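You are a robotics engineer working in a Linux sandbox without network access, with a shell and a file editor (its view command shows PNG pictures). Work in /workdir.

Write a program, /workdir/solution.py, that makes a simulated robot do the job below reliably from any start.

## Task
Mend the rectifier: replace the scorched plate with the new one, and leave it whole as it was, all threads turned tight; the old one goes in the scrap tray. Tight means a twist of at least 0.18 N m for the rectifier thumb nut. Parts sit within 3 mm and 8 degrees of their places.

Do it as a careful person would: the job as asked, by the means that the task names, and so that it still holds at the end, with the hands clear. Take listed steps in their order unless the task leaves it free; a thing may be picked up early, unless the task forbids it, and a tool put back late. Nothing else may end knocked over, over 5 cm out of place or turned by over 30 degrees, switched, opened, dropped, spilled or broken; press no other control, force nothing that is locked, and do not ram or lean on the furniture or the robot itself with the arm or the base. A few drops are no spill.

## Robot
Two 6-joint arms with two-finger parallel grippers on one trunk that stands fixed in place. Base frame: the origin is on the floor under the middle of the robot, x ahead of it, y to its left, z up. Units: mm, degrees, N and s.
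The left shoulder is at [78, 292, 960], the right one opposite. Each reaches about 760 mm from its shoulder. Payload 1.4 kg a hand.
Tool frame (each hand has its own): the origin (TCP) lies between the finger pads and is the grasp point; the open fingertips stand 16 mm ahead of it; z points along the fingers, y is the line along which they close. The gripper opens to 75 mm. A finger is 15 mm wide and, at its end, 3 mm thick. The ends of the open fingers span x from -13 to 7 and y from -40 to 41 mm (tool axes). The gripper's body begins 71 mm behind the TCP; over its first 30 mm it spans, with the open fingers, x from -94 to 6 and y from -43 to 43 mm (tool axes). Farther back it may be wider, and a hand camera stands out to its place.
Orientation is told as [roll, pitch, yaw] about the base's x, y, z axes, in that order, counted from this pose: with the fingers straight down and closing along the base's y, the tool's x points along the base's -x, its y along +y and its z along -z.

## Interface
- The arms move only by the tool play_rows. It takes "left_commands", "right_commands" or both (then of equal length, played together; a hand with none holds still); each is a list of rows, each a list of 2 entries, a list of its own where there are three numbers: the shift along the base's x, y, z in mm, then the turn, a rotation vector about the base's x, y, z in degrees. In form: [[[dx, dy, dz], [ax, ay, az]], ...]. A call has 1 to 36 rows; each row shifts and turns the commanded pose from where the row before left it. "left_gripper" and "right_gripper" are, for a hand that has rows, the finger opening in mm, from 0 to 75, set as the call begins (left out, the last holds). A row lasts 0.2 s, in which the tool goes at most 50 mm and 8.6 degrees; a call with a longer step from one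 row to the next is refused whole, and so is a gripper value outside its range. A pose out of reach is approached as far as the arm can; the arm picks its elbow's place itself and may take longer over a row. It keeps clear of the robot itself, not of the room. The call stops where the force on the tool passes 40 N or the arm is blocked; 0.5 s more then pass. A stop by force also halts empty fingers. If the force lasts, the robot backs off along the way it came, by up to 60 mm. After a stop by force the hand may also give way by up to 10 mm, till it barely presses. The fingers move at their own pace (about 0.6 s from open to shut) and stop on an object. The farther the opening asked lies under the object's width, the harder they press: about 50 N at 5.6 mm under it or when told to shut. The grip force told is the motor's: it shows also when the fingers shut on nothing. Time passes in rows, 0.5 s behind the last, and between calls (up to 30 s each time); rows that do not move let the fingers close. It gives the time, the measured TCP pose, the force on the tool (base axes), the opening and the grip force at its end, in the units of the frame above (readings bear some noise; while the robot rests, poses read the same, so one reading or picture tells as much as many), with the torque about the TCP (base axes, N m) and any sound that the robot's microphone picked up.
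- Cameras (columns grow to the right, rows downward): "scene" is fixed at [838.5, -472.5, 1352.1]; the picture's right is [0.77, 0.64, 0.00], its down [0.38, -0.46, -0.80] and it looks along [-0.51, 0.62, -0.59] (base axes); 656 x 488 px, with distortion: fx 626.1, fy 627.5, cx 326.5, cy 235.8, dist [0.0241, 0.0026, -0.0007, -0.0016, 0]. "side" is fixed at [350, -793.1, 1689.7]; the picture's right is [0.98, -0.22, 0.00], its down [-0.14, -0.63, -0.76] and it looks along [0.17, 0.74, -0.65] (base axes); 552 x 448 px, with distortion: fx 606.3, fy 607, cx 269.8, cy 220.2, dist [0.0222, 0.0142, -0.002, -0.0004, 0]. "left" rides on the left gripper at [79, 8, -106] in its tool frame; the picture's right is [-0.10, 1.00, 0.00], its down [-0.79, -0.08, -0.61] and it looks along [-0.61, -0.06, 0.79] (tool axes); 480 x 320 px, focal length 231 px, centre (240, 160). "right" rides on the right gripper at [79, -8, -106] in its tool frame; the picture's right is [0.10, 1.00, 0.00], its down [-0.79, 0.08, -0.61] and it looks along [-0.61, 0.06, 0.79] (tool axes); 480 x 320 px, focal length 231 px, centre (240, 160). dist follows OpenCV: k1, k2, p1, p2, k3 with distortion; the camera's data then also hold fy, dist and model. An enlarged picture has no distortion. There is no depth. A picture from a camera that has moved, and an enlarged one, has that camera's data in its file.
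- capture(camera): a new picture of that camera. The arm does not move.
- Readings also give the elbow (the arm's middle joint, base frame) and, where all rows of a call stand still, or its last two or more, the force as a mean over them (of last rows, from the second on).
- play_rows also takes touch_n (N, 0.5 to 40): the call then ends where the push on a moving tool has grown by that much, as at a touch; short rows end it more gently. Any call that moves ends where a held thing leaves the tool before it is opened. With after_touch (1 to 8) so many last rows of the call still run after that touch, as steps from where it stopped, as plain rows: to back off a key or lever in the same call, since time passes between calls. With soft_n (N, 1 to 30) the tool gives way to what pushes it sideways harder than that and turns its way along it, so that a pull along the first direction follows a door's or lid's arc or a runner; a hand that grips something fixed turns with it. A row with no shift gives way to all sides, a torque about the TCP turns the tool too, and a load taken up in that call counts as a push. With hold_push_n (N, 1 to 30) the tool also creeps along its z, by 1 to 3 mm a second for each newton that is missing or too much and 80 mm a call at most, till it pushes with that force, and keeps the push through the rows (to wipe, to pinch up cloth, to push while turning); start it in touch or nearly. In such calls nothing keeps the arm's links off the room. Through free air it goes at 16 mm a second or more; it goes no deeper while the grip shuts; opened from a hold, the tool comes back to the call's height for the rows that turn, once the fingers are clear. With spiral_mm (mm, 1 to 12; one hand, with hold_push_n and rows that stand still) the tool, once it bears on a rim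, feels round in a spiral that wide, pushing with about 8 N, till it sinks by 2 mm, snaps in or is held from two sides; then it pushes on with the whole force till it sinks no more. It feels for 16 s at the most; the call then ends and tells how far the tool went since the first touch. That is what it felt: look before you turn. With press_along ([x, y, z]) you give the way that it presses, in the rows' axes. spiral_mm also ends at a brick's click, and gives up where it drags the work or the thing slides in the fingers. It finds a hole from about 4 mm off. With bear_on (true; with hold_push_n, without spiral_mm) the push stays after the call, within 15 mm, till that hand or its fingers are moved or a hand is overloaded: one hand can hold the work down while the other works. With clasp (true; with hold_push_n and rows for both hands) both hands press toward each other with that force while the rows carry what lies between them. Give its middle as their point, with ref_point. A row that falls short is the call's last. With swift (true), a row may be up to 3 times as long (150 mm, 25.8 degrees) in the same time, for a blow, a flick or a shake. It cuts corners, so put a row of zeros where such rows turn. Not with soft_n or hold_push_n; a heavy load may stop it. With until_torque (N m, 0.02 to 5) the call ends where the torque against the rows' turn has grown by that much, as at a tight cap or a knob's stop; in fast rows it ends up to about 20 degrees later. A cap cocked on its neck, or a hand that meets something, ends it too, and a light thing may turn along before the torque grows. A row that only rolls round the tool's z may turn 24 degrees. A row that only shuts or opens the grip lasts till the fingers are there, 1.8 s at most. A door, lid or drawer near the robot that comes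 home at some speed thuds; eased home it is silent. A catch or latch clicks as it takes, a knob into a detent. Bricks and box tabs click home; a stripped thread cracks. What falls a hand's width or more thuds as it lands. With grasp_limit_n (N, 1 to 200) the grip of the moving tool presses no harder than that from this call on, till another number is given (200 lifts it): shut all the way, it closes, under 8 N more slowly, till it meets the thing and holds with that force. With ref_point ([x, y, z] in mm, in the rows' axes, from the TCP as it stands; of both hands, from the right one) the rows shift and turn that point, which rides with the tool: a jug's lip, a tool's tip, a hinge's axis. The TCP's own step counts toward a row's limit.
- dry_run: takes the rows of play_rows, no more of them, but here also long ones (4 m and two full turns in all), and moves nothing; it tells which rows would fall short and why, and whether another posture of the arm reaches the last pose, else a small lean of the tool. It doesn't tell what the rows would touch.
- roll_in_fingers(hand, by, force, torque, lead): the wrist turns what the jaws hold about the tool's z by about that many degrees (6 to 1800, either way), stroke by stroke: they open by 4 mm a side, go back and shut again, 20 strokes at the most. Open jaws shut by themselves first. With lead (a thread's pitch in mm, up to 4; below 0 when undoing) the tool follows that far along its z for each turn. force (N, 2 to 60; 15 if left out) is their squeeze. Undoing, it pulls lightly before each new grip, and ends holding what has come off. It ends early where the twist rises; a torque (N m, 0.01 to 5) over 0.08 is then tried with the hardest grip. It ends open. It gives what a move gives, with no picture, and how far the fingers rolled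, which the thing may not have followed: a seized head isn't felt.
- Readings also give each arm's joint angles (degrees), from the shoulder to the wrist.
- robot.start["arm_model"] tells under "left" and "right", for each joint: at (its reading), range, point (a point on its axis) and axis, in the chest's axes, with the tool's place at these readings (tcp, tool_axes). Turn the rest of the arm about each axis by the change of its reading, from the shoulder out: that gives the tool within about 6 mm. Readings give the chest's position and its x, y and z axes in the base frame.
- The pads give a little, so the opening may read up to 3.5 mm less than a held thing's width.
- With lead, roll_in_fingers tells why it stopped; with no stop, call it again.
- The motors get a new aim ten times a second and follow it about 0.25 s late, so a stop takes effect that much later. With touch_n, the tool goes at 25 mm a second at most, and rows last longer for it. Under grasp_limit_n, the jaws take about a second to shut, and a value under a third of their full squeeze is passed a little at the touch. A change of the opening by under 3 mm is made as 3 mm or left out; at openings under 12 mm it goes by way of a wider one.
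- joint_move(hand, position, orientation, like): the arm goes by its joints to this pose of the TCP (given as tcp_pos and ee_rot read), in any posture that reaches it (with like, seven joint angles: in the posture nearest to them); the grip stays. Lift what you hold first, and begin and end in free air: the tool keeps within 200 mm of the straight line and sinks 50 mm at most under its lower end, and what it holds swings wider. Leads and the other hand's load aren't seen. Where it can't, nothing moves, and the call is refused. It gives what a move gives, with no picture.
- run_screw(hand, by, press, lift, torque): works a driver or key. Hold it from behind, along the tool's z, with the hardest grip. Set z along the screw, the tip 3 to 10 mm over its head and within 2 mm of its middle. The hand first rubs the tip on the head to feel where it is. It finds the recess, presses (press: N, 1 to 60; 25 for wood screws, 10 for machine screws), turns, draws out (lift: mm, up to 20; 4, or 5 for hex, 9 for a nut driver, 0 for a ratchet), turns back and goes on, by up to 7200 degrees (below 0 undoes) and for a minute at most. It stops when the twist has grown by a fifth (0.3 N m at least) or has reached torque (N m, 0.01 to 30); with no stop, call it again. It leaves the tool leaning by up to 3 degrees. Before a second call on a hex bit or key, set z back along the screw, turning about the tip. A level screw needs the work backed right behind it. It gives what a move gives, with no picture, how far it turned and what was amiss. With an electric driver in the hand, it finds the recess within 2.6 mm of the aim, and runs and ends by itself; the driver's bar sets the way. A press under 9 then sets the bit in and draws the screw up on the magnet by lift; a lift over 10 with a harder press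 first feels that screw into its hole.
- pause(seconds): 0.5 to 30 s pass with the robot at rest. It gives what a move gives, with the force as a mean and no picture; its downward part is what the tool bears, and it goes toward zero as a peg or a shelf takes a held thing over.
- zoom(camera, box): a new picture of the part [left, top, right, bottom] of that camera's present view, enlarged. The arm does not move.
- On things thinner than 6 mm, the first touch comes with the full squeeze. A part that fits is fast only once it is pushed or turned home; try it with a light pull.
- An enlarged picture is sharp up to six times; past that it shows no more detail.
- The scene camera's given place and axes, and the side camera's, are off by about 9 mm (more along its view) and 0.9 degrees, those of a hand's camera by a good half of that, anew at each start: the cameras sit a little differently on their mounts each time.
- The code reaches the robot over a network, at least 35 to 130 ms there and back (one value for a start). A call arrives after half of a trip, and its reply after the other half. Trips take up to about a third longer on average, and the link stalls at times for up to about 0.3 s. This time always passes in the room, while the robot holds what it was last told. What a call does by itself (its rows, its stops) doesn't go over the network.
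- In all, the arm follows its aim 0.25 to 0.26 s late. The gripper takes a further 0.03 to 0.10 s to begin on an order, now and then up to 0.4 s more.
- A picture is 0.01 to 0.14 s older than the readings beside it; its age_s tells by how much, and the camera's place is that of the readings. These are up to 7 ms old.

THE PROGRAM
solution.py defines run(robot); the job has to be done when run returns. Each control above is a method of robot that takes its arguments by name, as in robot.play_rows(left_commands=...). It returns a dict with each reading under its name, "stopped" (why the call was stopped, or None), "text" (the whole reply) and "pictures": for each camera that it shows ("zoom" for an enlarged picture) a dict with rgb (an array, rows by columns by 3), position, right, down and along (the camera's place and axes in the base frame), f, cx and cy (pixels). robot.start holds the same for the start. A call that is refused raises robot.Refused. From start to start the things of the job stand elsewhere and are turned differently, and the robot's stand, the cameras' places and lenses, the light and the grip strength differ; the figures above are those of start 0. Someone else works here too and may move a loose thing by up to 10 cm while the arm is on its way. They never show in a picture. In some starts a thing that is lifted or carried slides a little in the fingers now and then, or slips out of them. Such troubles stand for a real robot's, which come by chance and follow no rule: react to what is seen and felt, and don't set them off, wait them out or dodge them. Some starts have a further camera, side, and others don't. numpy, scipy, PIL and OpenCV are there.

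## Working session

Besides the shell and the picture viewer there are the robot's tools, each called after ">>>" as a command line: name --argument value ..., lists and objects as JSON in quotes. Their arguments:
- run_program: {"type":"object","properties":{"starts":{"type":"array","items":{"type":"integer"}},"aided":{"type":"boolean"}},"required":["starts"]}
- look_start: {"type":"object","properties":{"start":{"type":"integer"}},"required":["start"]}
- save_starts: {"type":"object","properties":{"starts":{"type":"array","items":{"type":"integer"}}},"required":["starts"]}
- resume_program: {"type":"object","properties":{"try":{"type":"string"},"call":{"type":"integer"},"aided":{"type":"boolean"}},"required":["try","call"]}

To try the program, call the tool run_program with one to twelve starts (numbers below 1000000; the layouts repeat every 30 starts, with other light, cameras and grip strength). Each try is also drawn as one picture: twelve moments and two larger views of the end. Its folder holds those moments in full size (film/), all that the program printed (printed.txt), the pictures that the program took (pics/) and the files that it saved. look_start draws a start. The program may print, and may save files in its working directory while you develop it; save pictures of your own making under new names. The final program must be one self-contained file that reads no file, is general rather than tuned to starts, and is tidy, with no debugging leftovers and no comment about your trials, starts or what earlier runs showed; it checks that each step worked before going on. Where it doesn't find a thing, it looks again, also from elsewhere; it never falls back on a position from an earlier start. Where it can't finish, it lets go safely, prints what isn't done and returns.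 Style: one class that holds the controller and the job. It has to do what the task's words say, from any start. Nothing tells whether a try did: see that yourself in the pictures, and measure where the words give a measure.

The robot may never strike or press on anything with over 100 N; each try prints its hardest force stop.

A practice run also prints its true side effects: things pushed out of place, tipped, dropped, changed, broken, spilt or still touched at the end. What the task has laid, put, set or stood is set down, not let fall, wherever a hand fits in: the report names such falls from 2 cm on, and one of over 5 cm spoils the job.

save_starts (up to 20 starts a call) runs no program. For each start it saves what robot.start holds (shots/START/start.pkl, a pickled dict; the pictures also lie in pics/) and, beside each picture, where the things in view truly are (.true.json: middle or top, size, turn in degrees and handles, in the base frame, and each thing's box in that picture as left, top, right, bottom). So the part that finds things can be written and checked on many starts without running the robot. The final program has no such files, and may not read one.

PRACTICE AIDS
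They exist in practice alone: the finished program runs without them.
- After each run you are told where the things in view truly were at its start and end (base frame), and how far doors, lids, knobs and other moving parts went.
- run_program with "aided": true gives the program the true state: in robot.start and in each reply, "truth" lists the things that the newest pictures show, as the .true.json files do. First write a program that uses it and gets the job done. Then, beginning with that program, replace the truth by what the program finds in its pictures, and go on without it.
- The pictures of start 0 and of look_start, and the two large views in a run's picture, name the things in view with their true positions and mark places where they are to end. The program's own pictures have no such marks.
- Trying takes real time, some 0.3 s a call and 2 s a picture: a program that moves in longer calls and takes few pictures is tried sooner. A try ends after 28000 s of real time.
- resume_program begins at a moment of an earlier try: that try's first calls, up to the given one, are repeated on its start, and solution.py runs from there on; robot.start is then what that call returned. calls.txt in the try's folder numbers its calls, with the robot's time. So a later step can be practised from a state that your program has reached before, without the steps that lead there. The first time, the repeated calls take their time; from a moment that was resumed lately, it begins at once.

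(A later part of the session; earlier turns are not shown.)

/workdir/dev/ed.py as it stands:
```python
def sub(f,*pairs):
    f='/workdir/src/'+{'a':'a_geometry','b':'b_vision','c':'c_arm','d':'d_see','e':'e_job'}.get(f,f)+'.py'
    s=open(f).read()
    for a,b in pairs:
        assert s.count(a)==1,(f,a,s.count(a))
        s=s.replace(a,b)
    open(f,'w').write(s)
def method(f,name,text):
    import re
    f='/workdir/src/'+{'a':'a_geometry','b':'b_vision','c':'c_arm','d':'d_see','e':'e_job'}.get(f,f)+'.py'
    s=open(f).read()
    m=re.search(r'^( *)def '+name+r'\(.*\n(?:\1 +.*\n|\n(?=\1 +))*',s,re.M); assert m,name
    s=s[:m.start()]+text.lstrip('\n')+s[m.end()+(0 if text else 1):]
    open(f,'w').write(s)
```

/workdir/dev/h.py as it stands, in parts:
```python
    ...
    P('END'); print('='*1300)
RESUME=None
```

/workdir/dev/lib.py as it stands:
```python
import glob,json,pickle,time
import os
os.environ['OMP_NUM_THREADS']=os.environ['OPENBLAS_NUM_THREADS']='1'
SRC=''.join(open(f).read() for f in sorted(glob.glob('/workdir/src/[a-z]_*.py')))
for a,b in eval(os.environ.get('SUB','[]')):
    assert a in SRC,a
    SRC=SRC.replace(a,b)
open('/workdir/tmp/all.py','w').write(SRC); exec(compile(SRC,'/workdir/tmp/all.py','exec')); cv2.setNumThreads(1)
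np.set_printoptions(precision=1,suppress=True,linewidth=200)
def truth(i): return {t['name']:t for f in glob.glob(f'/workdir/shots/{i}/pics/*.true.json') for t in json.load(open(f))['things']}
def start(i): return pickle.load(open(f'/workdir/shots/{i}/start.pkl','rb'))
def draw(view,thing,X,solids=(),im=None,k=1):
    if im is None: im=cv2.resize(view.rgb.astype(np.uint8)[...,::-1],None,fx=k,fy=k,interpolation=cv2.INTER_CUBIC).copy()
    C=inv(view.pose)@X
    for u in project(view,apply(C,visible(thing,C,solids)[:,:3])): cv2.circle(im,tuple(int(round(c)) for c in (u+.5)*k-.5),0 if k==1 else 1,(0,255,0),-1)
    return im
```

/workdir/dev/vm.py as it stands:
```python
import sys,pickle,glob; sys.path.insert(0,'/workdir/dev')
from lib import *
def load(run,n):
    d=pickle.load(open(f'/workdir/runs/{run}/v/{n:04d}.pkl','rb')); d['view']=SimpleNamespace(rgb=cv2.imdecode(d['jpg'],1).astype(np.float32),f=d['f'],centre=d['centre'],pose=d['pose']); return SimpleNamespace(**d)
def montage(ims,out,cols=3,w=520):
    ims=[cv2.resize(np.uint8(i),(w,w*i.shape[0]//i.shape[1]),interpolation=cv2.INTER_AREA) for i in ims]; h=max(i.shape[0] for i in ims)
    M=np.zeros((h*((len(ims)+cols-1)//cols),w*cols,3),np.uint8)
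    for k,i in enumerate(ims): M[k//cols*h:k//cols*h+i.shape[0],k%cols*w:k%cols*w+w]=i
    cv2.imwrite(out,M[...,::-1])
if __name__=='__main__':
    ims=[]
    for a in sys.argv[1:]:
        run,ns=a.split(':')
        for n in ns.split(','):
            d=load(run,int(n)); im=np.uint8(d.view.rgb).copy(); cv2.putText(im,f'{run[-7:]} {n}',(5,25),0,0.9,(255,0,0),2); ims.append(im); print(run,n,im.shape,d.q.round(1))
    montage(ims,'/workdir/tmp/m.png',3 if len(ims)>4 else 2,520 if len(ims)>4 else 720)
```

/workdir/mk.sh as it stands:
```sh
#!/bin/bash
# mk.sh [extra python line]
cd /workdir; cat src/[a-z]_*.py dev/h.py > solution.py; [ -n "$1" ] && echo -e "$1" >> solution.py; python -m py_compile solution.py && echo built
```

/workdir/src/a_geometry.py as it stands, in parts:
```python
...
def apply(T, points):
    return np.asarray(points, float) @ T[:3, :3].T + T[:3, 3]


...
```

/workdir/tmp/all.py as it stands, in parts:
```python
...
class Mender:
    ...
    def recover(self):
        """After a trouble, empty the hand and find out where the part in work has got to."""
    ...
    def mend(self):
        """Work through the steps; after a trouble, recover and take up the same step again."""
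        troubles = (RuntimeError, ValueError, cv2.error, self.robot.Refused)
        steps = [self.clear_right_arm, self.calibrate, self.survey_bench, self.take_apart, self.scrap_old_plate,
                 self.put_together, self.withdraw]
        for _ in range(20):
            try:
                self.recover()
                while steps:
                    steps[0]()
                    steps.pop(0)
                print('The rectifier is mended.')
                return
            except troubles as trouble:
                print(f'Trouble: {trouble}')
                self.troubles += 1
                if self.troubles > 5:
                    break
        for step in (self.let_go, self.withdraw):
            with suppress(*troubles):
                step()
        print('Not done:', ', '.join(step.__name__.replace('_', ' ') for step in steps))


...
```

```bash
cd /workdir && grep -h ' bench ' runs/027_start61/printed.txt | head -20; cat > tmp/sb.py <<'E'
import sys,re; sys.path.insert(0,'/workdir/dev')
from vm import *
import os
for run in sorted(glob.glob('/workdir/runs/027*')):
    run=os.path.basename(run); i=int(run.split('start')[1]); out=[]
    for l in open(f'/workdir/runs/{run}/printed.txt'):
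        g=re.match(r'\s*(\d+)\s+[\d.]+\s+bench (.*?) (\d+) (True|False) .* -> [SG]\[(.*?)\].* q=([\d.]+)',l)
        if not g or g[4]=='False': continue
        n,name,half=int(g[1]),g[2],int(g[3]); p=np.array(g[5].split(),float)
        d=load(run,n); P=apply(d.stud,p); dist=np.linalg.norm(d.pose[:3,3]-P)
        fl=16 if name=='new plate' and p[2]>8 else 4 if name=='scorched plate' else 0
        e=p[2]-fl
        if abs(e)>0.6*(4+dist/25): out.append(f'{n}:{name} h{half} e{e:.1f}/{4+dist/25:.1f} q{g[6]}')
    print(run,out)
E
python tmp/sb.py
```

```text
  30   57.9     bench scrap tray 100 False S[48.3 29.1  0. ]y21 -> S[110.  -11.2   8. ]y96 q=0.30
  31   57.9     bench scrap tray 100 False S[-101.4  -27.2    0. ]y21 -> S[-71.1   9.2  13.6]y90 q=0.18
  32   57.9     bench scrap tray 100 True S[ 104.6 -120.7    0. ]y21 -> S[138.  -83.3  -0.7]y103 q=0.55
  34   65.0       bench scrap tray 30 True S[137.4 -83.3  -0.3]y103 -> S[138.5 -87.9   1.9]y103 q=0.54
  36   69.6     bench new plate 100 False S[48.9 27.2  0. ]y21 -> S[88.1 45.  24.4]y90 q=0.36
  37   69.6     bench new plate 100 False S[-100.9  -29.     0. ]y21 -> S[-150.9   -2.3   16.9]y90 q=0.55
  38   69.6     bench new plate 100 False S[ 105.1 -122.6    0. ]y21 -> S[114.5 -49.4  23.4]y103 q=0.35
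  39   69.6     bench new plate 100 False S[ -7.4 177.    0. ]y21 -> S[95.9 92.1 24. ]y90 q=0.20
  40   69.6     bench new plate 100 False S[ -44.7 -178.8    0. ]y21 -> S[ -4.5 -38.8  24.2]y89 q=0.13
  41   69.6     bench new plate 100 False S[-157.2  120.7    0. ]y21 -> S[-151.6   -3.    18.7]y90 q=0.55
  43   79.5     bench new plate 100 False S[-51.4  64.    0. ]y21 -> S[66.2  4.9 24.3]y90 q=0.34
  44   79.5     bench new plate 100 False S[  4.9 -85.8   0. ]y21 -> S[66.2  4.8 24.3]y90 q=0.35
  45   79.5     bench new plate 100 False S[ 98.4 120.2   0. ]y21 -> S[49.3 -8.2 -2.2]y90 q=0.30
  46   79.5     bench new plate 100 False S[154.6 -29.6   0. ]y21 -> S[ 53.8 -20.4  -6.9]y90 q=0.30
  47   79.5     bench new plate 100 False S[-107.6  213.8    0. ]y21 -> S[-77.3 147.5  -8. ]y87 q=0.14
  48   79.5     bench new plate 100 False S[ 42.2 270.    0. ]y21 -> S[ 32.  179.4   8. ]y100 q=0.12
  50   89.5     bench new plate 100 False S[26.1 19.8  0. ]y21 -> S[35.8 10.4 21.9]y89 q=0.46
  51   89.5     bench new plate 100 True S[-123.7  -36.4    0. ]y21 -> S[-151.2   -3.5   17.2]y90 q=0.90
  53   95.7       bench new plate 30 True S[-151.2   -3.5   17.2]y90 -> S[-151.7   -3.1   17.1]y90 q=0.94
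 117  279.9       bench thumb nut 12 True S[-26.9 -94.9   0. ]y1 -> S[-26.2 -94.4   2.6]y1 q=0.77
027_start43 []
027_start61 []
027_start64 []
027_start66 []
027_start67 ['30:scrap tray h100 e15.2/20.8 q0.48', '246:red lug h60 e13.6/10.4 q0.65', '248:red lug h20 e19.3/9.2 q0.53', '250:red lug h20 e19.7/9.7 q0.53', '252:red lug h20 e19.6/9.9 q0.53', '254:red lug h20 e20.4/9.4 q0.53']
027_start68 ['30:scrap tray h100 e28.8/20.5 q0.48']
027_start69 []
027_start70 ['1737:thumb nut h100 e13.5/20.5 q0.52', '1744:thumb nut h100 e26.1/17.9 q0.51', '1762:thumb nut h100 e21.4/16.1 q0.61', '1778:thumb nut h100 e22.6/18.2 q0.55', '1805:thumb nut h100 e22.4/16.0 q0.61', '1854:thumb nut h100 e16.5/19.5 q0.54', '1863:thumb nut h100 e17.4/17.4 q0.51', '1868:thumb nut h100 e11.2/16.6 q0.52', '1878:thumb nut h100 e27.3/17.8 q0.56', '1895:thumb nut h100 e23.7/18.3 q0.53']
027_start74 []
027_start77 ['188:thumb nut h100 e20.0/19.2 q0.52', '200:thumb nut h100 e24.0/17.0 q0.56', '224:thumb nut h100 e20.6/17.3 q0.52', '292:thumb nut h100 e23.4/16.3 q0.56', '297:thumb nut h100 e17.6/17.5 q0.51']
027_start80 []
027_start81 []
```

```bash
cd /workdir && python - <<'E'
import sys; sys.path.insert(0,'/workdir/dev')
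from ed import *
sub('e',("for _ in range(20):\n            try:\n                self.recover()","for _ in range(14):\n            try:\n                self.recover()"))
s=open('dev/h.py').read()
s=s.replace("            s.n+=1\n","            s.n+=1\n            if s.clock>CAP: raise KeyError('cap')\n").replace("RESUME=None","RESUME=None\nCAP=1450")
open('dev/h.py','w').write(s)
E
cp -r src tmp/src_v4; ./mk.sh
```

```text
built
```

>>> run_program --starts '[106,107,117,99,102,111,90,98,92,93,94,100]' --aided true

```text
start 106: the program ran to its end; ended at 943 s after 451 calls; force stops 0; side effects: none; picture: runs/031_start106/film.png
truly, at the start (base frame, mm): black lug middle [397.0, 58.0, 776.0], turned -45.0 degrees; rectifier plate middle [407.0, 67.0, 784.0], turned -45.0 degrees; rectifier plate middle [407.0, 67.0, 800.0], turned -45.0 degrees; new plate middle [297.0, 170.0, 760.0], turned -45.0 degrees; rectifier plate middle [407.0, 67.0, 832.0], turned -45.0 degrees; red lug middle [397.0, 58.0, 840.0], turned -45.0 degrees; stack insulator middle [407.0, 67.0, 848.0], turned -45.0 degrees; pressure ring middle [407.0, 67.0, 856.0], turned -45.0 degrees; rectifier thumb nut middle [407.0, 67.0, 867.0], turned -45.0 degrees; scorched plate middle [407.0, 67.0, 816.0], turned -45.0 degrees; scrap top [474.0, -119.0, 744.0], turned -29.0 degrees; vacuum tube middle [371.0, 279.0, 787.0], turned -45.0 degrees; vacuum tube middle [407.0, 244.0, 789.0], turned -45.0 degrees; vacuum tube middle [336.0, 315.0, 785.0], turned -45.0 degrees; plate rest middle [297.0, 170.0, 751.0], turned -45.0 degrees; vacuum tube middle [442.0, 209.0, 785.0], turned -45.0 degrees
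truly, at the end (base frame, mm): black lug middle [398.0, 66.0, 776.0], turned -54.0 degrees; rectifier plate middle [408.0, 74.0, 784.0], turned -54.0 degrees; rectifier plate middle [408.0, 74.0, 800.0], turned -55.0 degrees; new plate middle [408.0, 74.0, 816.0], turned -55.0 degrees; rectifier plate middle [408.0, 74.0, 832.0], turned -55.0 degrees; red lug middle [398.0, 66.0, 840.0], turned -55.0 degrees; stack insulator middle [409.0, 74.0, 848.0], turned -57.0 degrees; pressure ring middle [409.0, 74.0, 856.0], turned -49.0 degrees; rectifier thumb nut middle [408.0, 74.0, 867.0], turned -102.0 degrees; scorched plate middle [479.0, -122.0, 748.0], turned -46.0 degrees; scrap top [474.0, -119.0, 744.0], turned -29.0 degrees; plate rest middle [297.0, 170.0, 751.0], turned -45.0 degrees; vacuum tube middle [407.0, 244.0, 789.0], turned -45.0 degrees; vacuum tube middle [371.0, 279.0, 787.0], turned -45.0 degrees; vacuum tube middle [442.0, 209.0, 785.0], turned -45.0 degrees; rectifier block middle [408.0, 74.0, 809.0], turned -54.0 degrees
truly, parts that move: winder spindle turns from 0 (shut) to 360 (open) degrees: 0 at the start, 0 to 0 on the way, 0 at the end; counter reset key slides from 0 (shut) to 2 (open) mm: -0 at the start, -0 to -0 on the way, -0 at the end; winder crank turns from 0 (shut) to 360 (open) degrees: 0 at the start, 0 to 0 on the way, 0 at the end
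.0, 2.2] T 0.1
 438  919.1       twist 0.29 aim -44.1 is -41.8 tip S[ -7.4   7.7 125.2]y-42 gap 24.6 F [-1.9, 0.8, -0.1] T 0.27
 439  920.7       twist 0.29 aim -50.1 is -47.6 tip S[ -6.7   7.8 124.4]y-48 gap 24.6 F [-1.9, 1.2, 5.7] T 0.27
 440  922.3       twist 0.29 aim -54.1 is -51.6 tip S[ -6.7   8.3 124.3]y-52 gap 24.6 F [-3.2, 2.1, 4.0] T 0.26
 441  923.9     < tighten  -> False 
 442  927.6     tighten 120.4 30.6 -99.4 [..]
 444  930.9       twist 0.40 aim 69.9 is 72.2 tip S[ -6.1  -2.  125. ]y72 gap 24.4 F [-2.0, 0.3, 5.7] T 0.4
 445  932.3     < tighten  -> True 
 446  933.2     < release 44 -> None tip S[ -4.9  -2.2 126. ]y72 gap 44.4 F [-0.5, 0.1, 0.2] T 0.03
 446  933.2   inspect 7.5
 449  937.8     stack [400.5  74.1 740. ] d [ 2.3  6.8 -0.1] fix [-0.2 -0.7 -0.1] yaw -45.2 (-1, 0, 1) q=0.83
 450  937.8     insp plate 40 -12.4 q=0.31
 450  937.8     insp plate 56 -9.0 q=0.85
 450  937.8     insp new plate 72 -0.1 q=0.86
 450  937.8     insp plate 88 -0.6 q=0.90
 450  937.8     insp red lug 96 0.6 q=0.89
 450  937.8   < inspect  -> view 
 450  937.8   < see_on_stud view thumb nut -> S[  0.    0.  120.9]y-0 
 450  937.8 withdraw 
The rectifier is mended.
 451  943.0 END
=================================================================================================================================================================================================================================================================================================================================================================================================================================================================================================================================================================================================================================================================================================================================================================================================================================================================================================================================================================================================================================================================================================================================================================================================================================================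===================================================================================================

start 107: the program ran to its end; ended at 695 s after 333 calls; force stops 0; side effects: none; picture: runs/031_start107/film.png
truly, at the start (base frame, mm): black lug middle [397.0, 58.0, 776.0], turned -45.0 degrees; rectifier plate middle [407.0, 67.0, 784.0], turned -45.0 degrees; rectifier plate middle [407.0, 67.0, 800.0], turned -45.0 degrees; new plate middle [297.0, 170.0, 760.0], turned -45.0 degrees; rectifier plate middle [407.0, 67.0, 832.0], turned -45.0 degrees; red lug middle [397.0, 58.0, 840.0], turned -45.0 degrees; stack insulator middle [407.0, 67.0, 848.0], turned -45.0 degrees; pressure ring middle [407.0, 67.0, 856.0], turned -45.0 degrees; rectifier thumb nut middle [407.0, 67.0, 867.0], turned -45.0 degrees; scorched plate middle [407.0, 67.0, 816.0], turned -45.0 degrees; scrap top [468.0, -73.0, 744.0], turned -65.0 degrees; vacuum tube middle [407.0, 244.0, 789.0], turned -45.0 degrees; vacuum tube middle [371.0, 279.0, 787.0], turned -45.0 degrees; plate rest middle [297.0, 170.0, 751.0], turned -45.0 degrees; vacuum tube middle [442.0, 209.0, 785.0], turned -45.0 degrees; vacuum tube middle [336.0, 315.0, 785.0], turned -45.0 degrees
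truly, at the end (base frame, mm): black lug middle [397.0, 57.0, 776.0], turned -45.0 degrees; rectifier plate middle [406.0, 67.0, 784.0], turned -45.0 degrees; rectifier plate middle [406.0, 67.0, 799.0], turned -45.0 degrees; new plate middle [406.0, 67.0, 815.0], turned -45.0 degrees; rectifier plate middle [406.0, 67.0, 831.0], turned -45.0 degrees; red lug middle [397.0, 58.0, 839.0], turned -45.0 degrees; stack insulator middle [407.0, 68.0, 847.0], turned -26.0 degrees; pressure ring middle [407.0, 68.0, 855.0], turned -37.0 degrees; rectifier thumb nut middle [459.0, -189.0, 747.0], turned -90.0 degrees; scorched plate middle [468.0, -71.0, 748.0], turned -43.0 degrees; scrap top [468.0, -73.0, 744.0], turned -65.0 degrees; plate rest middle [296.0, 170.0, 751.0], turned -45.0 degrees; vacuum tube middle [407.0, 244.0, 789.0], turned -45.0 degrees; vacuum tube middle [371.0, 279.0, 787.0], turned -45.0 degrees; vacuum tube middle [442.0, 209.0, 785.0], turned -45.0 degrees; rectifier block middle [407.0, 67.0, 809.0], turned -45.0 degrees
truly, parts that move: winder spindle turns from 0 (shut) to 360 (open) degrees: 0 at the start, 0 to 0 on the way, 0 at the end; counter reset key slides from 0 (shut) to 2 (open) mm: -0 at the start, -0 to -0 on the way, -0 at the end
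  685.2   inspect 5
 331  689.2     stack [402.8  65.6 738.8] d [ 0. -0.  0.] fix [0.  0.  0.2] yaw -45.2 (-1, 0, 1) q=0.90
 332  689.2     insp plate 40 0.0 q=0.74
 332  689.2     insp plate 56 0.0 q=0.86
 332  689.2     insp new plate 72 0.1 q=0.83
 332  689.2     insp plate 88 -0.4 q=0.89
 332  689.2     insp red lug 96 0.7 q=0.87
 332  689.2   < inspect  -> view 
 332  689.2   bring thumb nut put_on
 332  689.2     pick_up thumb nut
 332  689.2       XX way_to_grip thumb nut RuntimeError('the hand cannot get at the thumb nut') tip S[ -3.8 -12.8 156.4]y0 gap 46.7 F [-1.0, -0.3, -0.5] T -0.01
 332  689.2     XX pick_up thumb nut RuntimeError('the hand cannot get at the thumb nut') tip S[ -3.8 -12.8 156.4]y0 gap 46.7 F [-1.0, -0.3, -0.5] T -0.01
 332  689.2   XX bring thumb nut put_on RuntimeError('the hand cannot get at the thumb nut') tip S[ -3.8 -12.8 156.4]y0 gap 46.7 F [-1.0, -0.3, -0.5] T -0.01
 332  689.2 XX put_together  RuntimeError('the hand cannot get at the thumb nut') tip S[ -3.8 -12.8 156.4]y0 gap 46.7 F [-1.0, -0.3, -0.5] T -0.01
Trouble: the hand cannot get at the thumb nut
 332  689.2 let_go 
 332  689.2 withdraw 
Not done: put together, withdraw
 333  694.8 END
=================================================================================================================================================================================================================================================================================================================================================================================================================================================================================================================================================================================================================================================================================================================================================================================================================================================================================================================================================================================================================================================================================================================================================================================================================================================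===================================================================================================

start 117: the program ran to its end; ended at 825 s after 443 calls; force stops 0; side effects: none; picture: runs/031_start117/film.png
truly, at the start (base frame, mm): black lug middle [397.0, 58.0, 776.0], turned -45.0 degrees; rectifier plate middle [407.0, 67.0, 784.0], turned -45.0 degrees; plate spacer middle [407.0, 67.0, 792.0], turned -45.0 degrees; rectifier plate middle [407.0, 67.0, 800.0], turned -45.0 degrees; plate spacer middle [407.0, 67.0, 808.0], turned -45.0 degrees; new plate middle [297.0, 170.0, 760.0], turned -45.0 degrees; plate spacer middle [407.0, 67.0, 824.0], turned -45.0 degrees; rectifier plate middle [407.0, 67.0, 832.0], turned -45.0 degrees; red lug middle [397.0, 58.0, 840.0], turned -45.0 degrees; stack insulator middle [407.0, 67.0, 848.0], turned -45.0 degrees; pressure ring middle [407.0, 67.0, 856.0], turned -45.0 degrees; rectifier thumb nut middle [407.0, 67.0, 867.0], turned -45.0 degrees; scorched plate middle [407.0, 67.0, 816.0], turned -45.0 degrees; scrap top [487.0, -102.0, 744.0], turned -49.0 degrees; vacuum tube middle [371.0, 279.0, 787.0], turned -45.0 degrees; vacuum tube middle [407.0, 244.0, 789.0], turned -45.0 degrees
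truly, at the end (base frame, mm): black lug middle [397.0, 58.0, 776.0], turned -46.0 degrees; rectifier plate middle [407.0, 67.0, 784.0], turned -46.0 degrees; plate spacer middle [407.0, 67.0, 792.0], turned -46.0 degrees; rectifier plate middle [407.0, 67.0, 799.0], turned -46.0 degrees; plate spacer middle [407.0, 67.0, 807.0], turned -46.0 degrees; new plate middle [406.0, 67.0, 815.0], turned -46.0 degrees; plate spacer middle [406.0, 67.0, 823.0], turned -38.0 degrees; rectifier plate middle [407.0, 67.0, 831.0], turned -46.0 degrees; red lug middle [397.0, 57.0, 839.0], turned -46.0 degrees; stack insulator middle [407.0, 67.0, 847.0], turned -50.0 degrees; pressure ring middle [406.0, 67.0, 855.0], turned -44.0 degrees; rectifier thumb nut middle [260.0, 103.0, 747.0], turned -87.0 degrees; scorched plate middle [488.0, -101.0, 748.0], turned -42.0 degrees; scrap top [487.0, -102.0, 744.0], turned -49.0 degrees; plate rest middle [297.0, 170.0, 751.0], turned -45.0 degrees; vacuum tube middle [407.0, 244.0, 789.0], turned -45.0 degrees
way_to_grip thumb nut -> (S[-129.3  -80.9    0.1]y1,G[-4.  0.  5.]y0p0,47.4) 
 438  816.3       bench thumb nut 20 True S[-129.3  -80.9    0.1]y1 -> S[-129.4  -81.3   -0. ]y1 q=0.80
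 438  816.3       < way_to_grip thumb nut -> (S[-129.4  -81.3   -0. ]y1,G[-4.  0.  5.]y0p0,47.4) 
 440  819.0       bench thumb nut 20 True S[-129.4  -81.3   -0. ]y1 -> S[-129.1  -81.    -0.1]y1 q=0.81
 440  819.0       < way_to_grip thumb nut -> (S[-129.2  -81.    -0. ]y1,G[-4.  0.  5.]y0p0,47.4) 
 442  821.6       bench thumb nut 20 True S[-129.2  -81.    -0. ]y1 -> S[-129.2  -80.8    0.1]y1 q=0.81
 442  821.6     XX pick_up thumb nut RuntimeError('the thumb nut does not stay in one place') tip S[-137.3  -77.    41.9]y2 gap 46.8 F [0.8, 0.2, -1.7] T 0.01
 442  821.6   XX bring thumb nut put_on RuntimeError('the thumb nut does not stay in one place') tip S[-137.3  -77.    41.9]y2 gap 46.8 F [0.8, 0.2, -1.7] T 0.01
 442  821.6 XX put_together  RuntimeError('the thumb nut does not stay in one place') tip S[-137.3  -77.    41.9]y2 gap 46.8 F [0.8, 0.2, -1.7] T 0.01
Trouble: the thumb nut does not stay in one place
 442  821.6 let_go 
 442  821.6 withdraw 
Not done: put together, withdraw
 443  825.0 END
====================================================================================================================================================================================================================================================================================================================================================================================================================================================================================================================================================================================================================================================================================================================================================================================================================================================================================================================================================================================================================================================================================================================================================================================================================================================================================================================================================

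start 99: the program ran to its end; ended at 902 s after 407 calls; force stops 0; side effects: none; picture: runs/031_start99/film.png
truly, at the start (base frame, mm): black lug middle [503.0, 164.0, 776.0], turned -45.0 degrees; rectifier plate middle [513.0, 173.0, 784.0], turned -45.0 degrees; rectifier plate middle [513.0, 173.0, 800.0], turned -45.0 degrees; new plate middle [403.0, 276.0, 760.0], turned -45.0 degrees; rectifier plate middle [513.0, 173.0, 832.0], turned -45.0 degrees; red lug middle [503.0, 164.0, 840.0], turned -45.0 degrees; stack insulator middle [513.0, 173.0, 848.0], turned -45.0 degrees; pressure ring middle [513.0, 173.0, 856.0], turned -45.0 degrees; rectifier thumb nut middle [513.0, 173.0, 867.0], turned -45.0 degrees; scorched plate middle [513.0, 173.0, 816.0], turned -45.0 degrees; scrap top [458.0, 66.0, 744.0], turned -43.0 degrees; plate rest middle [403.0, 276.0, 751.0], turned -45.0 degrees; vacuum tube middle [442.0, 421.0, 785.0], turned -45.0 degrees; vacuum tube middle [477.0, 385.0, 787.0], turned -45.0 degrees; vacuum tube middle [513.0, 350.0, 789.0], turned -45.0 degrees; scrap tray middle [458.0, 66.0, 751.0], turned -43.0 degrees
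truly, at the end (base frame, mm): black lug middle [503.0, 164.0, 776.0], turned -46.0 degrees; rectifier plate middle [513.0, 173.0, 784.0], turned -46.0 degrees; rectifier plate middle [513.0, 173.0, 800.0], turned -46.0 degrees; new plate middle [513.0, 173.0, 816.0], turned -46.0 degrees; rectifier plate middle [513.0, 174.0, 832.0], turned -46.0 degrees; red lug middle [503.0, 165.0, 840.0], turned -47.0 degrees; stack insulator middle [513.0, 174.0, 848.0], turned -29.0 degrees; pressure ring middle [512.0, 173.0, 856.0], turned -40.0 degrees; rectifier thumb nut middle [513.0, 173.0, 867.0], turned -110.0 degrees; scorched plate middle [458.0, 69.0, 748.0], turned -31.0 degrees; scrap top [458.0, 66.0, 744.0], turned -43.0 degrees; plate rest middle [403.0, 276.0, 751.0], turned -45.0 degrees; rectifier block middle [513.0, 173.0, 809.0], turned -46.0 degrees; vacuum tube middle [513.0, 350.0, 789.0], turned -45.0 degrees; vacuum tube middle [548.0, 315.0, 785.0], turned -45.0 degrees; scrap tray middle [458.0, 66.0, 751.0], turned -43.0 degrees
      twist 0.07 aim 13.9 is 14.7 tip S[ -3.2  -1.  124.2]y15 gap 24.9 F [0.3, 0.0, 1.5] T 0.07
 398  886.5       twist 0.12 aim -6.1 is -4.8 tip S[ -3.4   0.6 124.1]y-5 gap 24.9 F [0.0, 0.2, 1.1] T 0.12
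 399  888.8       twist 0.33 aim -26.1 is -23.9 tip S[ -3.5   1.4 124. ]y-24 gap 24.9 F [-1.5, -0.1, 0.5] T 0.32
 400  890.5       twist 0.30 aim -32.1 is -29.3 tip S[ -3.1   1.7 123.5]y-29 gap 24.9 F [-0.5, -0.6, 4.7] T 0.3
 401  892.1       twist 0.38 aim -36.1 is -33.3 tip S[ -3.    1.6 123.4]y-33 gap 24.9 F [-1.0, -0.2, 4.4] T 0.38
 402  893.5     < tighten  -> True 
 403  894.6     < release 44 -> None tip S[ -2.9   1.5 124. ]y-33 gap 43.8 F [-1.4, 0.6, -0.4] T 0.01
 403  894.6   inspect 7.5
 405  897.7     stack [513.1 167.5 738.1] d [-0.2 -0.5  0. ] fix [ 0.   0.3 -0.6] yaw -45.0 (-1, 0, 1) q=0.91
 406  897.7     insp plate 40 -0.9 q=0.91
 406  897.7     insp plate 56 -0.0 q=0.87
 406  897.7     insp new plate 72 -0.0 q=0.86
 406  897.7     insp plate 88 -0.3 q=0.89
 406  897.7     insp red lug 96 0.7 q=0.85
 406  897.7   < inspect  -> view 
 406  897.7   < see_on_stud view thumb nut -> S[  0.    0.  120.6]y-0 
 406  897.7 withdraw 
The rectifier is mended.
 407  902.0 END
====================================================================================================================================================================================================================================================================================================================================================================================================================================================================================================================================================================================================================================================================================================================================================================================================================================================================================================================================================================================================================================================================================================================================================================================================================================================================================================================================================

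start 102: the program ran to its end; ended at 1099 s after 524 calls; force stops 0; side effects: none; picture: runs/031_start102/film.png
truly, at the start (base frame, mm): black lug middle [503.0, 22.0, 776.0], turned -45.0 degrees; rectifier plate middle [513.0, 32.0, 784.0], turned -45.0 degrees; rectifier plate middle [513.0, 32.0, 800.0], turned -45.0 degrees; new plate middle [403.0, 135.0, 760.0], turned -45.0 degrees; rectifier plate middle [513.0, 32.0, 832.0], turned -45.0 degrees; red lug middle [503.0, 22.0, 840.0], turned -45.0 degrees; stack insulator middle [513.0, 32.0, 848.0], turned -45.0 degrees; pressure ring middle [513.0, 32.0, 856.0], turned -45.0 degrees; rectifier thumb nut middle [513.0, 32.0, 867.0], turned -45.0 degrees; scorched plate middle [513.0, 32.0, 816.0], turned -45.0 degrees; scrap top [569.0, -115.0, 744.0], turned -11.0 degrees; plate rest middle [403.0, 135.0, 751.0], turned -45.0 degrees; vacuum tube middle [442.0, 279.0, 785.0], turned -45.0 degrees; vacuum tube middle [477.0, 244.0, 787.0], turned -45.0 degrees; vacuum tube middle [513.0, 209.0, 789.0], turned -45.0 degrees; vacuum tube middle [548.0, 173.0, 785.0], turned -45.0 degrees
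truly, at the end (base frame, mm): black lug middle [503.0, 22.0, 776.0], turned -45.0 degrees; rectifier plate middle [513.0, 32.0, 784.0], turned -45.0 degrees; rectifier plate middle [513.0, 32.0, 800.0], turned -45.0 degrees; new plate middle [512.0, 32.0, 816.0], turned -46.0 degrees; rectifier plate middle [512.0, 31.0, 832.0], turned -46.0 degrees; red lug middle [502.0, 23.0, 840.0], turned -48.0 degrees; stack insulator middle [512.0, 31.0, 848.0], turned -42.0 degrees; pressure ring middle [512.0, 32.0, 856.0], turned -41.0 degrees; rectifier thumb nut middle [513.0, 32.0, 867.0], turned -37.0 degrees; scorched plate middle [569.0, -113.0, 748.0], turned -40.0 degrees; scrap top [569.0, -115.0, 744.0], turned -11.0 degrees; plate rest middle [401.0, 135.0, 751.0], turned -45.0 degrees; vacuum tube middle [513.0, 209.0, 789.0], turned -45.0 degrees; vacuum tube middle [477.0, 244.0, 787.0], turned -45.0 degrees; rectifier block middle [513.0, 32.0, 809.0], turned -45.0 degrees; vacuum tube middle [548.0, 173.0, 785.0], turned -45.0 degrees
truly, parts that move: winder spindle turns from 0 (shut) to 360 (open) degrees: 0 at the start, 0 to 0 on the way, 0 at the end; counter reset key slides from 0 (shut) to 2 (open) mm: -0 at the start, -0 to -0 on the way, -0 at the end
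 T 0.15
 514 1081.8       twist 0.19 aim 13.7 is 15.5 tip S[ -3.   -0.3 126.2]y16 gap 24.2 F [-1.0, 0.3, 3.6] T 0.19
 515 1083.6       twist 0.21 aim 7.7 is 9.6 tip S[ -3.4   0.4 126. ]y10 gap 24.2 F [-2.0, 1.9, 2.2] T 0.21
 516 1085.2       twist 0.33 aim 1.7 is 4.3 tip S[ -3.3   0.6 125.9]y4 gap 24.2 F [-2.6, 1.0, 3.6] T 0.32
 517 1087.0       twist 0.31 aim -4.3 is -1.5 tip S[ -3.    0.7 126. ]y-2 gap 24.2 F [1.3, -1.0, 3.6] T 0.31
 518 1088.8       twist 0.40 aim -10.3 is -7.3 tip S[ -2.7   1.4 126. ]y-7 gap 24.2 F [0.5, 0.6, 5.1] T 0.4
 519 1090.2     < tighten  -> True 
 520 1091.2     < release 44 -> None tip S[ -3.4   0.2 126.7]y-7 gap 44.2 F [-1.1, 1.3, -0.3] T 0.01
 520 1091.2   inspect 7.5
 522 1093.5     stack [514.5  37.4 738.1] d [0.3 0.6 0. ] fix [-0.1 -0.3 -0.8] yaw -44.6 (-1, 0, 1) q=0.92
 523 1093.5     insp plate 40 0.1 q=0.92
 523 1093.5     insp plate 56 -0.0 q=0.88
 523 1093.5     insp new plate 72 -0.1 q=0.88
 523 1093.5     insp plate 88 -1.0 q=0.92
 523 1093.5     insp red lug 96 0.4 q=0.76
 523 1093.5   < inspect  -> view 
 523 1093.5   < see_on_stud view thumb nut -> S[  0.    0.  120.4]y-0 
 523 1093.5 withdraw 
The rectifier is mended.
 524 1098.7 END
=================================================================================================================================================================================================================================================================================================================================================================================================================================================================================================================================================================================================================================================================================================================================================================================================================================================================================================================================================================================================================================================================================================================================================================================================================================================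===================================================================================================

start 111: the program ran to its end; ended at 1150 s after 553 calls; force stops 0; side effects: none; picture: runs/031_start111/film.png
truly, at the start (base frame, mm): black lug middle [503.0, 22.0, 776.0], turned -45.0 degrees; rectifier plate middle [513.0, 32.0, 784.0], turned -45.0 degrees; rectifier plate middle [513.0, 32.0, 800.0], turned -45.0 degrees; new plate middle [403.0, 135.0, 760.0], turned -45.0 degrees; rectifier plate middle [513.0, 32.0, 832.0], turned -45.0 degrees; red lug middle [503.0, 22.0, 840.0], turned -45.0 degrees; stack insulator middle [513.0, 32.0, 848.0], turned -45.0 degrees; pressure ring middle [513.0, 32.0, 856.0], turned -45.0 degrees; rectifier thumb nut middle [513.0, 32.0, 867.0], turned -45.0 degrees; scorched plate middle [513.0, 32.0, 816.0], turned -45.0 degrees; scrap top [559.0, -121.0, 744.0], turned -39.0 degrees; plate rest middle [403.0, 135.0, 751.0], turned -45.0 degrees; vacuum tube middle [442.0, 279.0, 785.0], turned -45.0 degrees; vacuum tube middle [477.0, 244.0, 787.0], turned -45.0 degrees; vacuum tube middle [513.0, 209.0, 789.0], turned -45.0 degrees; vacuum tube middle [548.0, 173.0, 785.0], turned -45.0 degrees
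truly, at the end (base frame, mm): black lug middle [503.0, 22.0, 776.0], turned -45.0 degrees; rectifier plate middle [513.0, 32.0, 784.0], turned -45.0 degrees; rectifier plate middle [513.0, 32.0, 800.0], turned -45.0 degrees; new plate middle [512.0, 32.0, 816.0], turned -45.0 degrees; rectifier plate middle [512.0, 32.0, 832.0], turned -46.0 degrees; red lug middle [503.0, 23.0, 840.0], turned -46.0 degrees; stack insulator middle [512.0, 32.0, 848.0], turned -53.0 degrees; pressure ring middle [512.0, 32.0, 856.0], turned -44.0 degrees; rectifier thumb nut middle [513.0, 32.0, 867.0], turned -45.0 degrees; scorched plate middle [551.0, -105.0, 748.0], turned -40.0 degrees; scrap top [559.0, -121.0, 744.0], turned -39.0 degrees; plate rest middle [400.0, 135.0, 751.0], turned -45.0 degrees; vacuum tube middle [513.0, 209.0, 789.0], turned -45.0 degrees; vacuum tube middle [477.0, 244.0, 787.0], turned -45.0 degrees; vacuum tube middle [548.0, 173.0, 785.0], turned -45.0 degrees; rectifier block middle [513.0, 32.0, 809.0], turned -45.0 degrees
truly, parts that move: winder spindle turns from 0 (shut) to 360 (open) degrees: 0 at the start, 0 to 0 on the way, 0 at the end
T 0.06
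 543 1134.0       twist 0.17 aim 14.5 is 16.4 tip S[ -4.1  -0.6 122.6]y16 gap 24.5 F [-0.1, -0.2, 0.3] T 0.17
 544 1135.8       twist 0.26 aim 8.5 is 10.5 tip S[ -4.   -0.4 122. ]y10 gap 24.5 F [-0.6, 0.4, 3.1] T 0.26
 545 1137.6       twist 0.28 aim 2.5 is 4.7 tip S[ -3.9   0.  122.1]y5 gap 24.5 F [-2.1, -0.5, 3.0] T 0.27
 546 1139.4       twist 0.32 aim -3.5 is -0.8 tip S[ -4.1   0.9 122.1]y-1 gap 24.5 F [-0.9, 1.1, 3.6] T 0.32
 547 1141.2       twist 0.44 aim -9.5 is -6.5 tip S[ -4.   1. 122.]y-6 gap 24.5 F [-1.5, 0.0, 4.4] T 0.43
 548 1142.6     < tighten  -> True 
 549 1143.6     < release 44 -> None tip S[ -4.2   0.8 122.1]y-7 gap 43.6 F [1.7, -0.8, 1.5] T -0.01
 549 1143.6   inspect 7.5
 551 1145.9     stack [515.3  32.1 738.1] d [0.3 0.1 0.1] fix [-0.1 -0.1 -1.1] yaw -44.9 (-1, 0, 1) q=0.92
 552 1145.9     insp plate 40 0.1 q=0.91
 552 1145.9     insp plate 56 -0.0 q=0.86
 552 1145.9     insp new plate 72 -0.0 q=0.86
 552 1145.9     insp plate 88 -0.5 q=0.90
 552 1145.9     insp red lug 96 -0.8 q=0.79
 552 1145.9   < inspect  -> view 
 552 1145.9   < see_on_stud view thumb nut -> S[  0.    0.  120.3]y0 
 552 1145.9 withdraw 
The rectifier is mended.
 553 1149.9 END
========================================================================================================================================================================================================================================================================================================================================================================================================================================================================================================================================================================================================================================================================================================================================================================================================================================================================================================================================================================================================================================================================================================================================================================================================================================================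============================================================================================

start 90: the program ran to its end; ended at 1040 s after 488 calls; force stops 0; side effects: none; picture: runs/031_start90/film.png
truly, at the start (base frame, mm): black lug middle [538.0, 128.0, 776.0], turned -45.0 degrees; rectifier plate middle [548.0, 138.0, 784.0], turned -45.0 degrees; rectifier plate middle [548.0, 138.0, 800.0], turned -45.0 degrees; new plate middle [438.0, 240.0, 760.0], turned -45.0 degrees; rectifier plate middle [548.0, 138.0, 832.0], turned -45.0 degrees; red lug middle [538.0, 128.0, 840.0], turned -45.0 degrees; stack insulator middle [548.0, 138.0, 848.0], turned -45.0 degrees; pressure ring middle [548.0, 138.0, 856.0], turned -45.0 degrees; rectifier thumb nut middle [548.0, 138.0, 867.0], turned -45.0 degrees; scorched plate middle [548.0, 138.0, 816.0], turned -45.0 degrees; scrap top [621.0, -16.0, 744.0], turned -44.0 degrees; plate rest middle [438.0, 240.0, 751.0], turned -45.0 degrees; vacuum tube middle [477.0, 385.0, 785.0], turned -45.0 degrees; vacuum tube middle [513.0, 350.0, 787.0], turned -45.0 degrees; vacuum tube middle [548.0, 315.0, 789.0], turned -45.0 degrees; rectifier block middle [548.0, 138.0, 809.0], turned -45.0 degrees
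truly, at the end (base frame, mm): black lug middle [538.0, 130.0, 776.0], turned -38.0 degrees; rectifier plate middle [547.0, 141.0, 784.0], turned -38.0 degrees; rectifier plate middle [547.0, 141.0, 800.0], turned -38.0 degrees; new plate middle [546.0, 141.0, 816.0], turned -38.0 degrees; rectifier plate middle [547.0, 141.0, 832.0], turned -38.0 degrees; red lug middle [538.0, 131.0, 840.0], turned -38.0 degrees; stack insulator middle [547.0, 141.0, 848.0], turned -34.0 degrees; pressure ring middle [547.0, 142.0, 856.0], turned -24.0 degrees; rectifier thumb nut middle [547.0, 141.0, 867.0], turned 20.0 degrees; scorched plate middle [610.0, -11.0, 748.0], turned -33.0 degrees; scrap top [621.0, -16.0, 744.0], turned -44.0 degrees; plate rest middle [438.0, 241.0, 751.0], turned -45.0 degrees; rectifier block middle [547.0, 141.0, 809.0], turned -37.0 degrees; vacuum tube middle [548.0, 315.0, 789.0], turned -45.0 degrees; vacuum tube middle [583.0, 279.0, 785.0], turned -45.0 degrees; vacuum tube middle [513.0, 350.0, 787.0], turned -45.0 degrees
truly, parts that move: winder spindle turns from 0 (shut) to 360 (open) degrees: 0 at the start, 0 to 0 on the way, 0 at the end; counter reset key slides from 0 (shut) to 2 (open) mm: -0 at the start, -0 to -0 on the way, -0 at the end
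478 1023.0       twist 0.20 aim 60.3 is 61.8 tip S[ -1.5  -1.4 129.2]y62 gap 24.5 F [-1.3, 0.1, 2.1] T 0.2
 479 1024.6       twist 0.25 aim 54.3 is 56.0 tip S[ -1.7  -1.  128.4]y56 gap 24.5 F [-4.4, 1.0, 3.6] T 0.25
 480 1026.4       twist 0.24 aim 48.3 is 50.2 tip S[ -1.7  -1.3 128.6]y50 gap 24.5 F [-1.2, -0.7, 5.9] T 0.24
 481 1028.2       twist 0.27 aim 42.3 is 44.5 tip S[ -1.9  -1.1 128.6]y45 gap 24.5 F [0.3, 0.2, 5.0] T 0.27
 482 1030.0       twist 0.41 aim 36.3 is 39.1 tip S[ -2.6  -0.7 128.3]y39 gap 24.5 F [-1.3, -0.3, 5.4] T 0.41
 483 1031.3     < tighten  -> True 
 484 1032.3     < release 44 -> None tip S[ -2.7  -0.7 129. ]y39 gap 44.5 F [-3.0, 0.5, -0.2] T 0.01
 484 1032.3   inspect 7.5
 486 1035.6     stack [545.4 149.9 739.2] d [-0.2  0.3  0.1] fix [ 0.1 -0.1 -0.7] yaw -37.3 (-1, 0, 1) q=0.93
 487 1035.6     insp plate 40 0.1 q=0.92
 487 1035.6     insp plate 56 -0.0 q=0.89
 487 1035.6     insp new plate 72 -0.6 q=0.88
 487 1035.6     insp plate 88 -0.8 q=0.93
 487 1035.6     insp red lug 96 -1.0 q=0.84
 487 1035.6   < inspect  -> view 
 487 1035.6   < see_on_stud view thumb nut -> S[  0.    0.  120.9]y0 
 487 1035.6 withdraw 
The rectifier is mended.
 488 1040.1 END
=================================================================================================================================================================================================================================================================================================================================================================================================================================================================================================================================================================================================================================================================================================================================================================================================================================================================================================================================================================================================================================================================================================================================================================================================================================================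===================================================================================================

start 98: the program ran to its end; ended at 639 s after 284 calls; force stops 0; side effects: none; picture: runs/031_start98/film.png
truly, at the start (base frame, mm): black lug middle [538.0, 129.0, 776.0], turned -45.0 degrees; rectifier plate middle [548.0, 138.0, 784.0], turned -45.0 degrees; rectifier plate middle [548.0, 138.0, 800.0], turned -45.0 degrees; new plate middle [438.0, 241.0, 760.0], turned -45.0 degrees; rectifier plate middle [548.0, 138.0, 832.0], turned -45.0 degrees; red lug middle [538.0, 129.0, 840.0], turned -45.0 degrees; stack insulator middle [548.0, 138.0, 848.0], turned -45.0 degrees; pressure ring middle [548.0, 138.0, 856.0], turned -45.0 degrees; rectifier thumb nut middle [548.0, 138.0, 867.0], turned -45.0 degrees; scorched plate middle [548.0, 138.0, 816.0], turned -45.0 degrees; scrap top [684.0, 31.0, 744.0], turned -50.0 degrees; plate rest middle [438.0, 241.0, 751.0], turned -45.0 degrees; vacuum tube middle [477.0, 386.0, 785.0], turned -45.0 degrees; vacuum tube middle [513.0, 350.0, 787.0], turned -45.0 degrees; vacuum tube middle [548.0, 315.0, 789.0], turned -45.0 degrees; vacuum tube middle [583.0, 280.0, 785.0], turned -45.0 degrees
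truly, at the end (base frame, mm): black lug middle [550.0, 124.0, 776.0], turned 35.0 degrees; rectifier plate middle [543.0, 135.0, 784.0], turned 35.0 degrees; rectifier plate middle [543.0, 135.0, 799.0], turned 35.0 degrees; new plate middle [438.0, 241.0, 760.0], turned -45.0 degrees; rectifier plate middle [543.0, 135.0, 831.0], turned 35.0 degrees; red lug middle [402.0, 157.0, 744.0], turned -54.0 degrees; stack insulator middle [477.0, 66.0, 744.0], turned 6.0 degrees; pressure ring middle [416.0, 123.0, 744.0], turned 11.0 degrees; rectifier thumb nut middle [447.0, 96.0, 747.0], turned -167.0 degrees; scorched plate middle [543.0, 135.0, 815.0], turned 35.0 degrees; scrap top [684.0, 31.0, 744.0], turned -50.0 degrees; plate rest middle [438.0, 241.0, 751.0], turned -45.0 degrees; rectifier block middle [543.0, 135.0, 809.0], turned 42.0 degrees; vacuum tube middle [548.0, 315.0, 789.0], turned -45.0 degrees; vacuum tube middle [583.0, 280.0, 785.0], turned -45.0 degrees; vacuum tube middle [513.0, 350.0, 787.0], turned -45.0 degrees
.7]y-0 
 266  599.0 take_apart 
 266  599.0   bring plate park
 266  599.0     take_off plate
 268  602.9       stack [547.8 131.8 737.5] d [-0.2  0.  -0.1] fix [ 0.1 -0.  -0.2] yaw -54.6 (-1, 0, 1) q=0.94
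 268  602.9       < see_on_stud view plate -> S[ 0.  0. 88.]y-0 
 270  607.0       stack [547.8 131.8 737.4] d [ 0.  -0.  -0.1] fix [-0.  0.  0.] yaw -54.4 (-1, 0, 1) q=0.94
 283  635.1       XX settle S[-4.   0.  89.3]y-0 (1.6,2.0,1.3) RuntimeError('the hand does not come to rest at its place') tip S[ 1.   3.7 99.6]y-0 gap 71.1 F [-1.0, 0.6, -0.3] T -0.02
 283  635.1     XX take_off plate RuntimeError('the hand does not come to rest at its place') tip S[ 1.   3.7 99.6]y-0 gap 71.1 F [-1.0, 0.6, -0.3] T -0.02
 283  635.1   XX bring plate park RuntimeError('the hand does not come to rest at its place') tip S[ 1.   3.7 99.6]y-0 gap 71.1 F [-1.0, 0.6, -0.3] T -0.02
 283  635.1 XX take_apart  RuntimeError('the hand does not come to rest at its place') tip S[ 1.   3.7 99.6]y-0 gap 71.1 F [-1.0, 0.6, -0.3] T -0.02
Trouble: the hand does not come to rest at its place
 283  635.1 let_go 
 283  635.1 withdraw 
Not done: take apart, scrap old plate, put together, withdraw
 284  638.6 END
====================================================================================================================================================================================================================================================================================================================================================================================================================================================================================================================================================================================================================================================================================================================================================================================================================================================================================================================================================================================================================================================================================================================================================================================================================================================================================================================================================

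start 92: the program ran to its end; ended at 919 s after 435 calls; force stops 0; side effects: none; picture: runs/031_start92/film.png
truly, at the start (base frame, mm): black lug middle [503.0, 164.0, 776.0], turned -45.0 degrees; rectifier plate middle [513.0, 173.0, 784.0], turned -45.0 degrees; rectifier plate middle [513.0, 173.0, 800.0], turned -45.0 degrees; new plate middle [403.0, 276.0, 760.0], turned -45.0 degrees; rectifier plate middle [513.0, 173.0, 832.0], turned -45.0 degrees; red lug middle [503.0, 164.0, 840.0], turned -45.0 degrees; stack insulator middle [513.0, 173.0, 848.0], turned -45.0 degrees; pressure ring middle [513.0, 173.0, 856.0], turned -45.0 degrees; rectifier thumb nut middle [513.0, 173.0, 867.0], turned -45.0 degrees; scorched plate middle [513.0, 173.0, 816.0], turned -45.0 degrees; scrap top [666.0, 83.0, 744.0], turned -9.0 degrees; plate rest middle [403.0, 276.0, 751.0], turned -45.0 degrees; vacuum tube middle [442.0, 421.0, 785.0], turned -45.0 degrees; vacuum tube middle [477.0, 386.0, 787.0], turned -45.0 degrees; vacuum tube middle [513.0, 350.0, 789.0], turned -45.0 degrees; vacuum tube middle [548.0, 315.0, 785.0], turned -45.0 degrees
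truly, at the end (base frame, mm): black lug middle [503.0, 165.0, 776.0], turned -48.0 degrees; rectifier plate middle [513.0, 174.0, 784.0], turned -48.0 degrees; rectifier plate middle [513.0, 174.0, 800.0], turned -48.0 degrees; new plate middle [513.0, 174.0, 816.0], turned -48.0 degrees; rectifier plate middle [513.0, 175.0, 832.0], turned -49.0 degrees; red lug middle [503.0, 165.0, 840.0], turned -49.0 degrees; stack insulator middle [513.0, 174.0, 848.0], turned -48.0 degrees; pressure ring middle [513.0, 175.0, 856.0], turned -43.0 degrees; rectifier thumb nut middle [513.0, 174.0, 867.0], turned -117.0 degrees; scorched plate middle [658.0, 72.0, 748.0], turned -11.0 degrees; scrap top [666.0, 83.0, 744.0], turned -9.0 degrees; plate rest middle [402.0, 276.0, 751.0], turned -45.0 degrees; rectifier block middle [513.0, 174.0, 809.0], turned -48.0 degrees; vacuum tube middle [513.0, 350.0, 789.0], turned -45.0 degrees; vacuum tube middle [548.0, 315.0, 785.0], turned -45.0 degrees; vacuum tube middle [477.0, 386.0, 787.0], turned -45.0 degrees
truly, parts that move: winder spindle turns from 0 (shut) to 360 (open) degrees: 0 at the start, 0 to 0 on the way, 0 at the end; counter reset key slides from 0 (shut) to 2 (open) mm: -0 at the start, -0 to -0 on the way, -0 at the end; winder crank turns from 0 (shut) to 360 (open) degrees: 0 at the start, 0 to 0 on the way, 0 at the end
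 0.6, 1.2] T 0.24
 423  894.7       twist 0.24 aim -31.8 is -29.2 tip S[ -6.4   3.2 125.4]y-29 gap 24.7 F [-1.5, 0.1, 5.4] T 0.23
 424  896.2       twist 0.21 aim -35.8 is -33.3 tip S[ -6.2   3.6 125.4]y-33 gap 24.7 F [-1.4, 0.1, 4.9] T 0.2
 425  897.6     < tighten  -> False 
 426  901.2     tighten 120 49.6 -80.4 [..]
 428  904.5       twist 0.37 aim 88.2 is 90.4 tip S[ -0.8  -3.5 124.6]y90 gap 24.5 F [-1.7, -0.7, 3.1] T 0.37
 429  906.3       twist 0.39 aim 82.2 is 84.9 tip S[ -1.3  -3.4 124.5]y85 gap 24.5 F [-1.4, -0.3, 4.2] T 0.39
 430  907.6     < tighten  -> True 
 431  908.7     < release 44 -> None tip S[ -1.3  -4.2 125.3]y85 gap 44.4 F [-2.6, 0.4, -0.8] T -0.03
 431  908.7   inspect 7.5
 433  913.8     stack [504.5 178.6 739.9] d [ 0.2  1.7 -0.1] fix [-0.  -0.8  0. ] yaw -44.6 (-1, 0, 1) q=0.87
 434  913.8     insp plate 40 -2.4 q=0.87
 434  913.8     insp plate 56 -0.0 q=0.87
 434  913.8     insp new plate 72 0.0 q=0.85
 434  913.8     insp plate 88 -1.1 q=0.88
 434  913.8     insp red lug 96 -0.4 q=0.81
 434  913.8   < inspect  -> view 
 434  913.8   < see_on_stud view thumb nut -> S[  0.    0.  120.1]y-0 
 434  913.8 withdraw 
The rectifier is mended.
 435  918.6 END
=================================================================================================================================================================================================================================================================================================================================================================================================================================================================================================================================================================================================================================================================================================================================================================================================================================================================================================================================================================================================================================================================================================================================================================================================================================================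===================================================================================================

start 93: the program ran to its end; ended at 894 s after 420 calls; force stops 0; side effects: none; picture: runs/031_start93/film.png
truly, at the start (base frame, mm): black lug middle [468.0, 199.0, 776.0], turned -45.0 degrees; rectifier plate middle [477.0, 209.0, 784.0], turned -45.0 degrees; rectifier plate middle [477.0, 209.0, 800.0], turned -45.0 degrees; new plate middle [368.0, 311.0, 760.0], turned -45.0 degrees; rectifier plate middle [477.0, 209.0, 832.0], turned -45.0 degrees; red lug middle [468.0, 199.0, 840.0], turned -45.0 degrees; stack insulator middle [477.0, 209.0, 848.0], turned -45.0 degrees; pressure ring middle [477.0, 209.0, 856.0], turned -45.0 degrees; rectifier thumb nut middle [477.0, 209.0, 867.0], turned -45.0 degrees; scorched plate middle [477.0, 209.0, 816.0], turned -45.0 degrees; scrap top [555.0, 105.0, 744.0], turned -51.0 degrees; plate rest middle [368.0, 311.0, 751.0], turned -45.0 degrees; vacuum tube middle [477.0, 385.0, 789.0], turned -45.0 degrees; vacuum tube middle [442.0, 421.0, 787.0], turned -45.0 degrees; vacuum tube middle [407.0, 456.0, 785.0], turned -45.0 degrees; vacuum tube middle [513.0, 350.0, 785.0], turned -45.0 degrees
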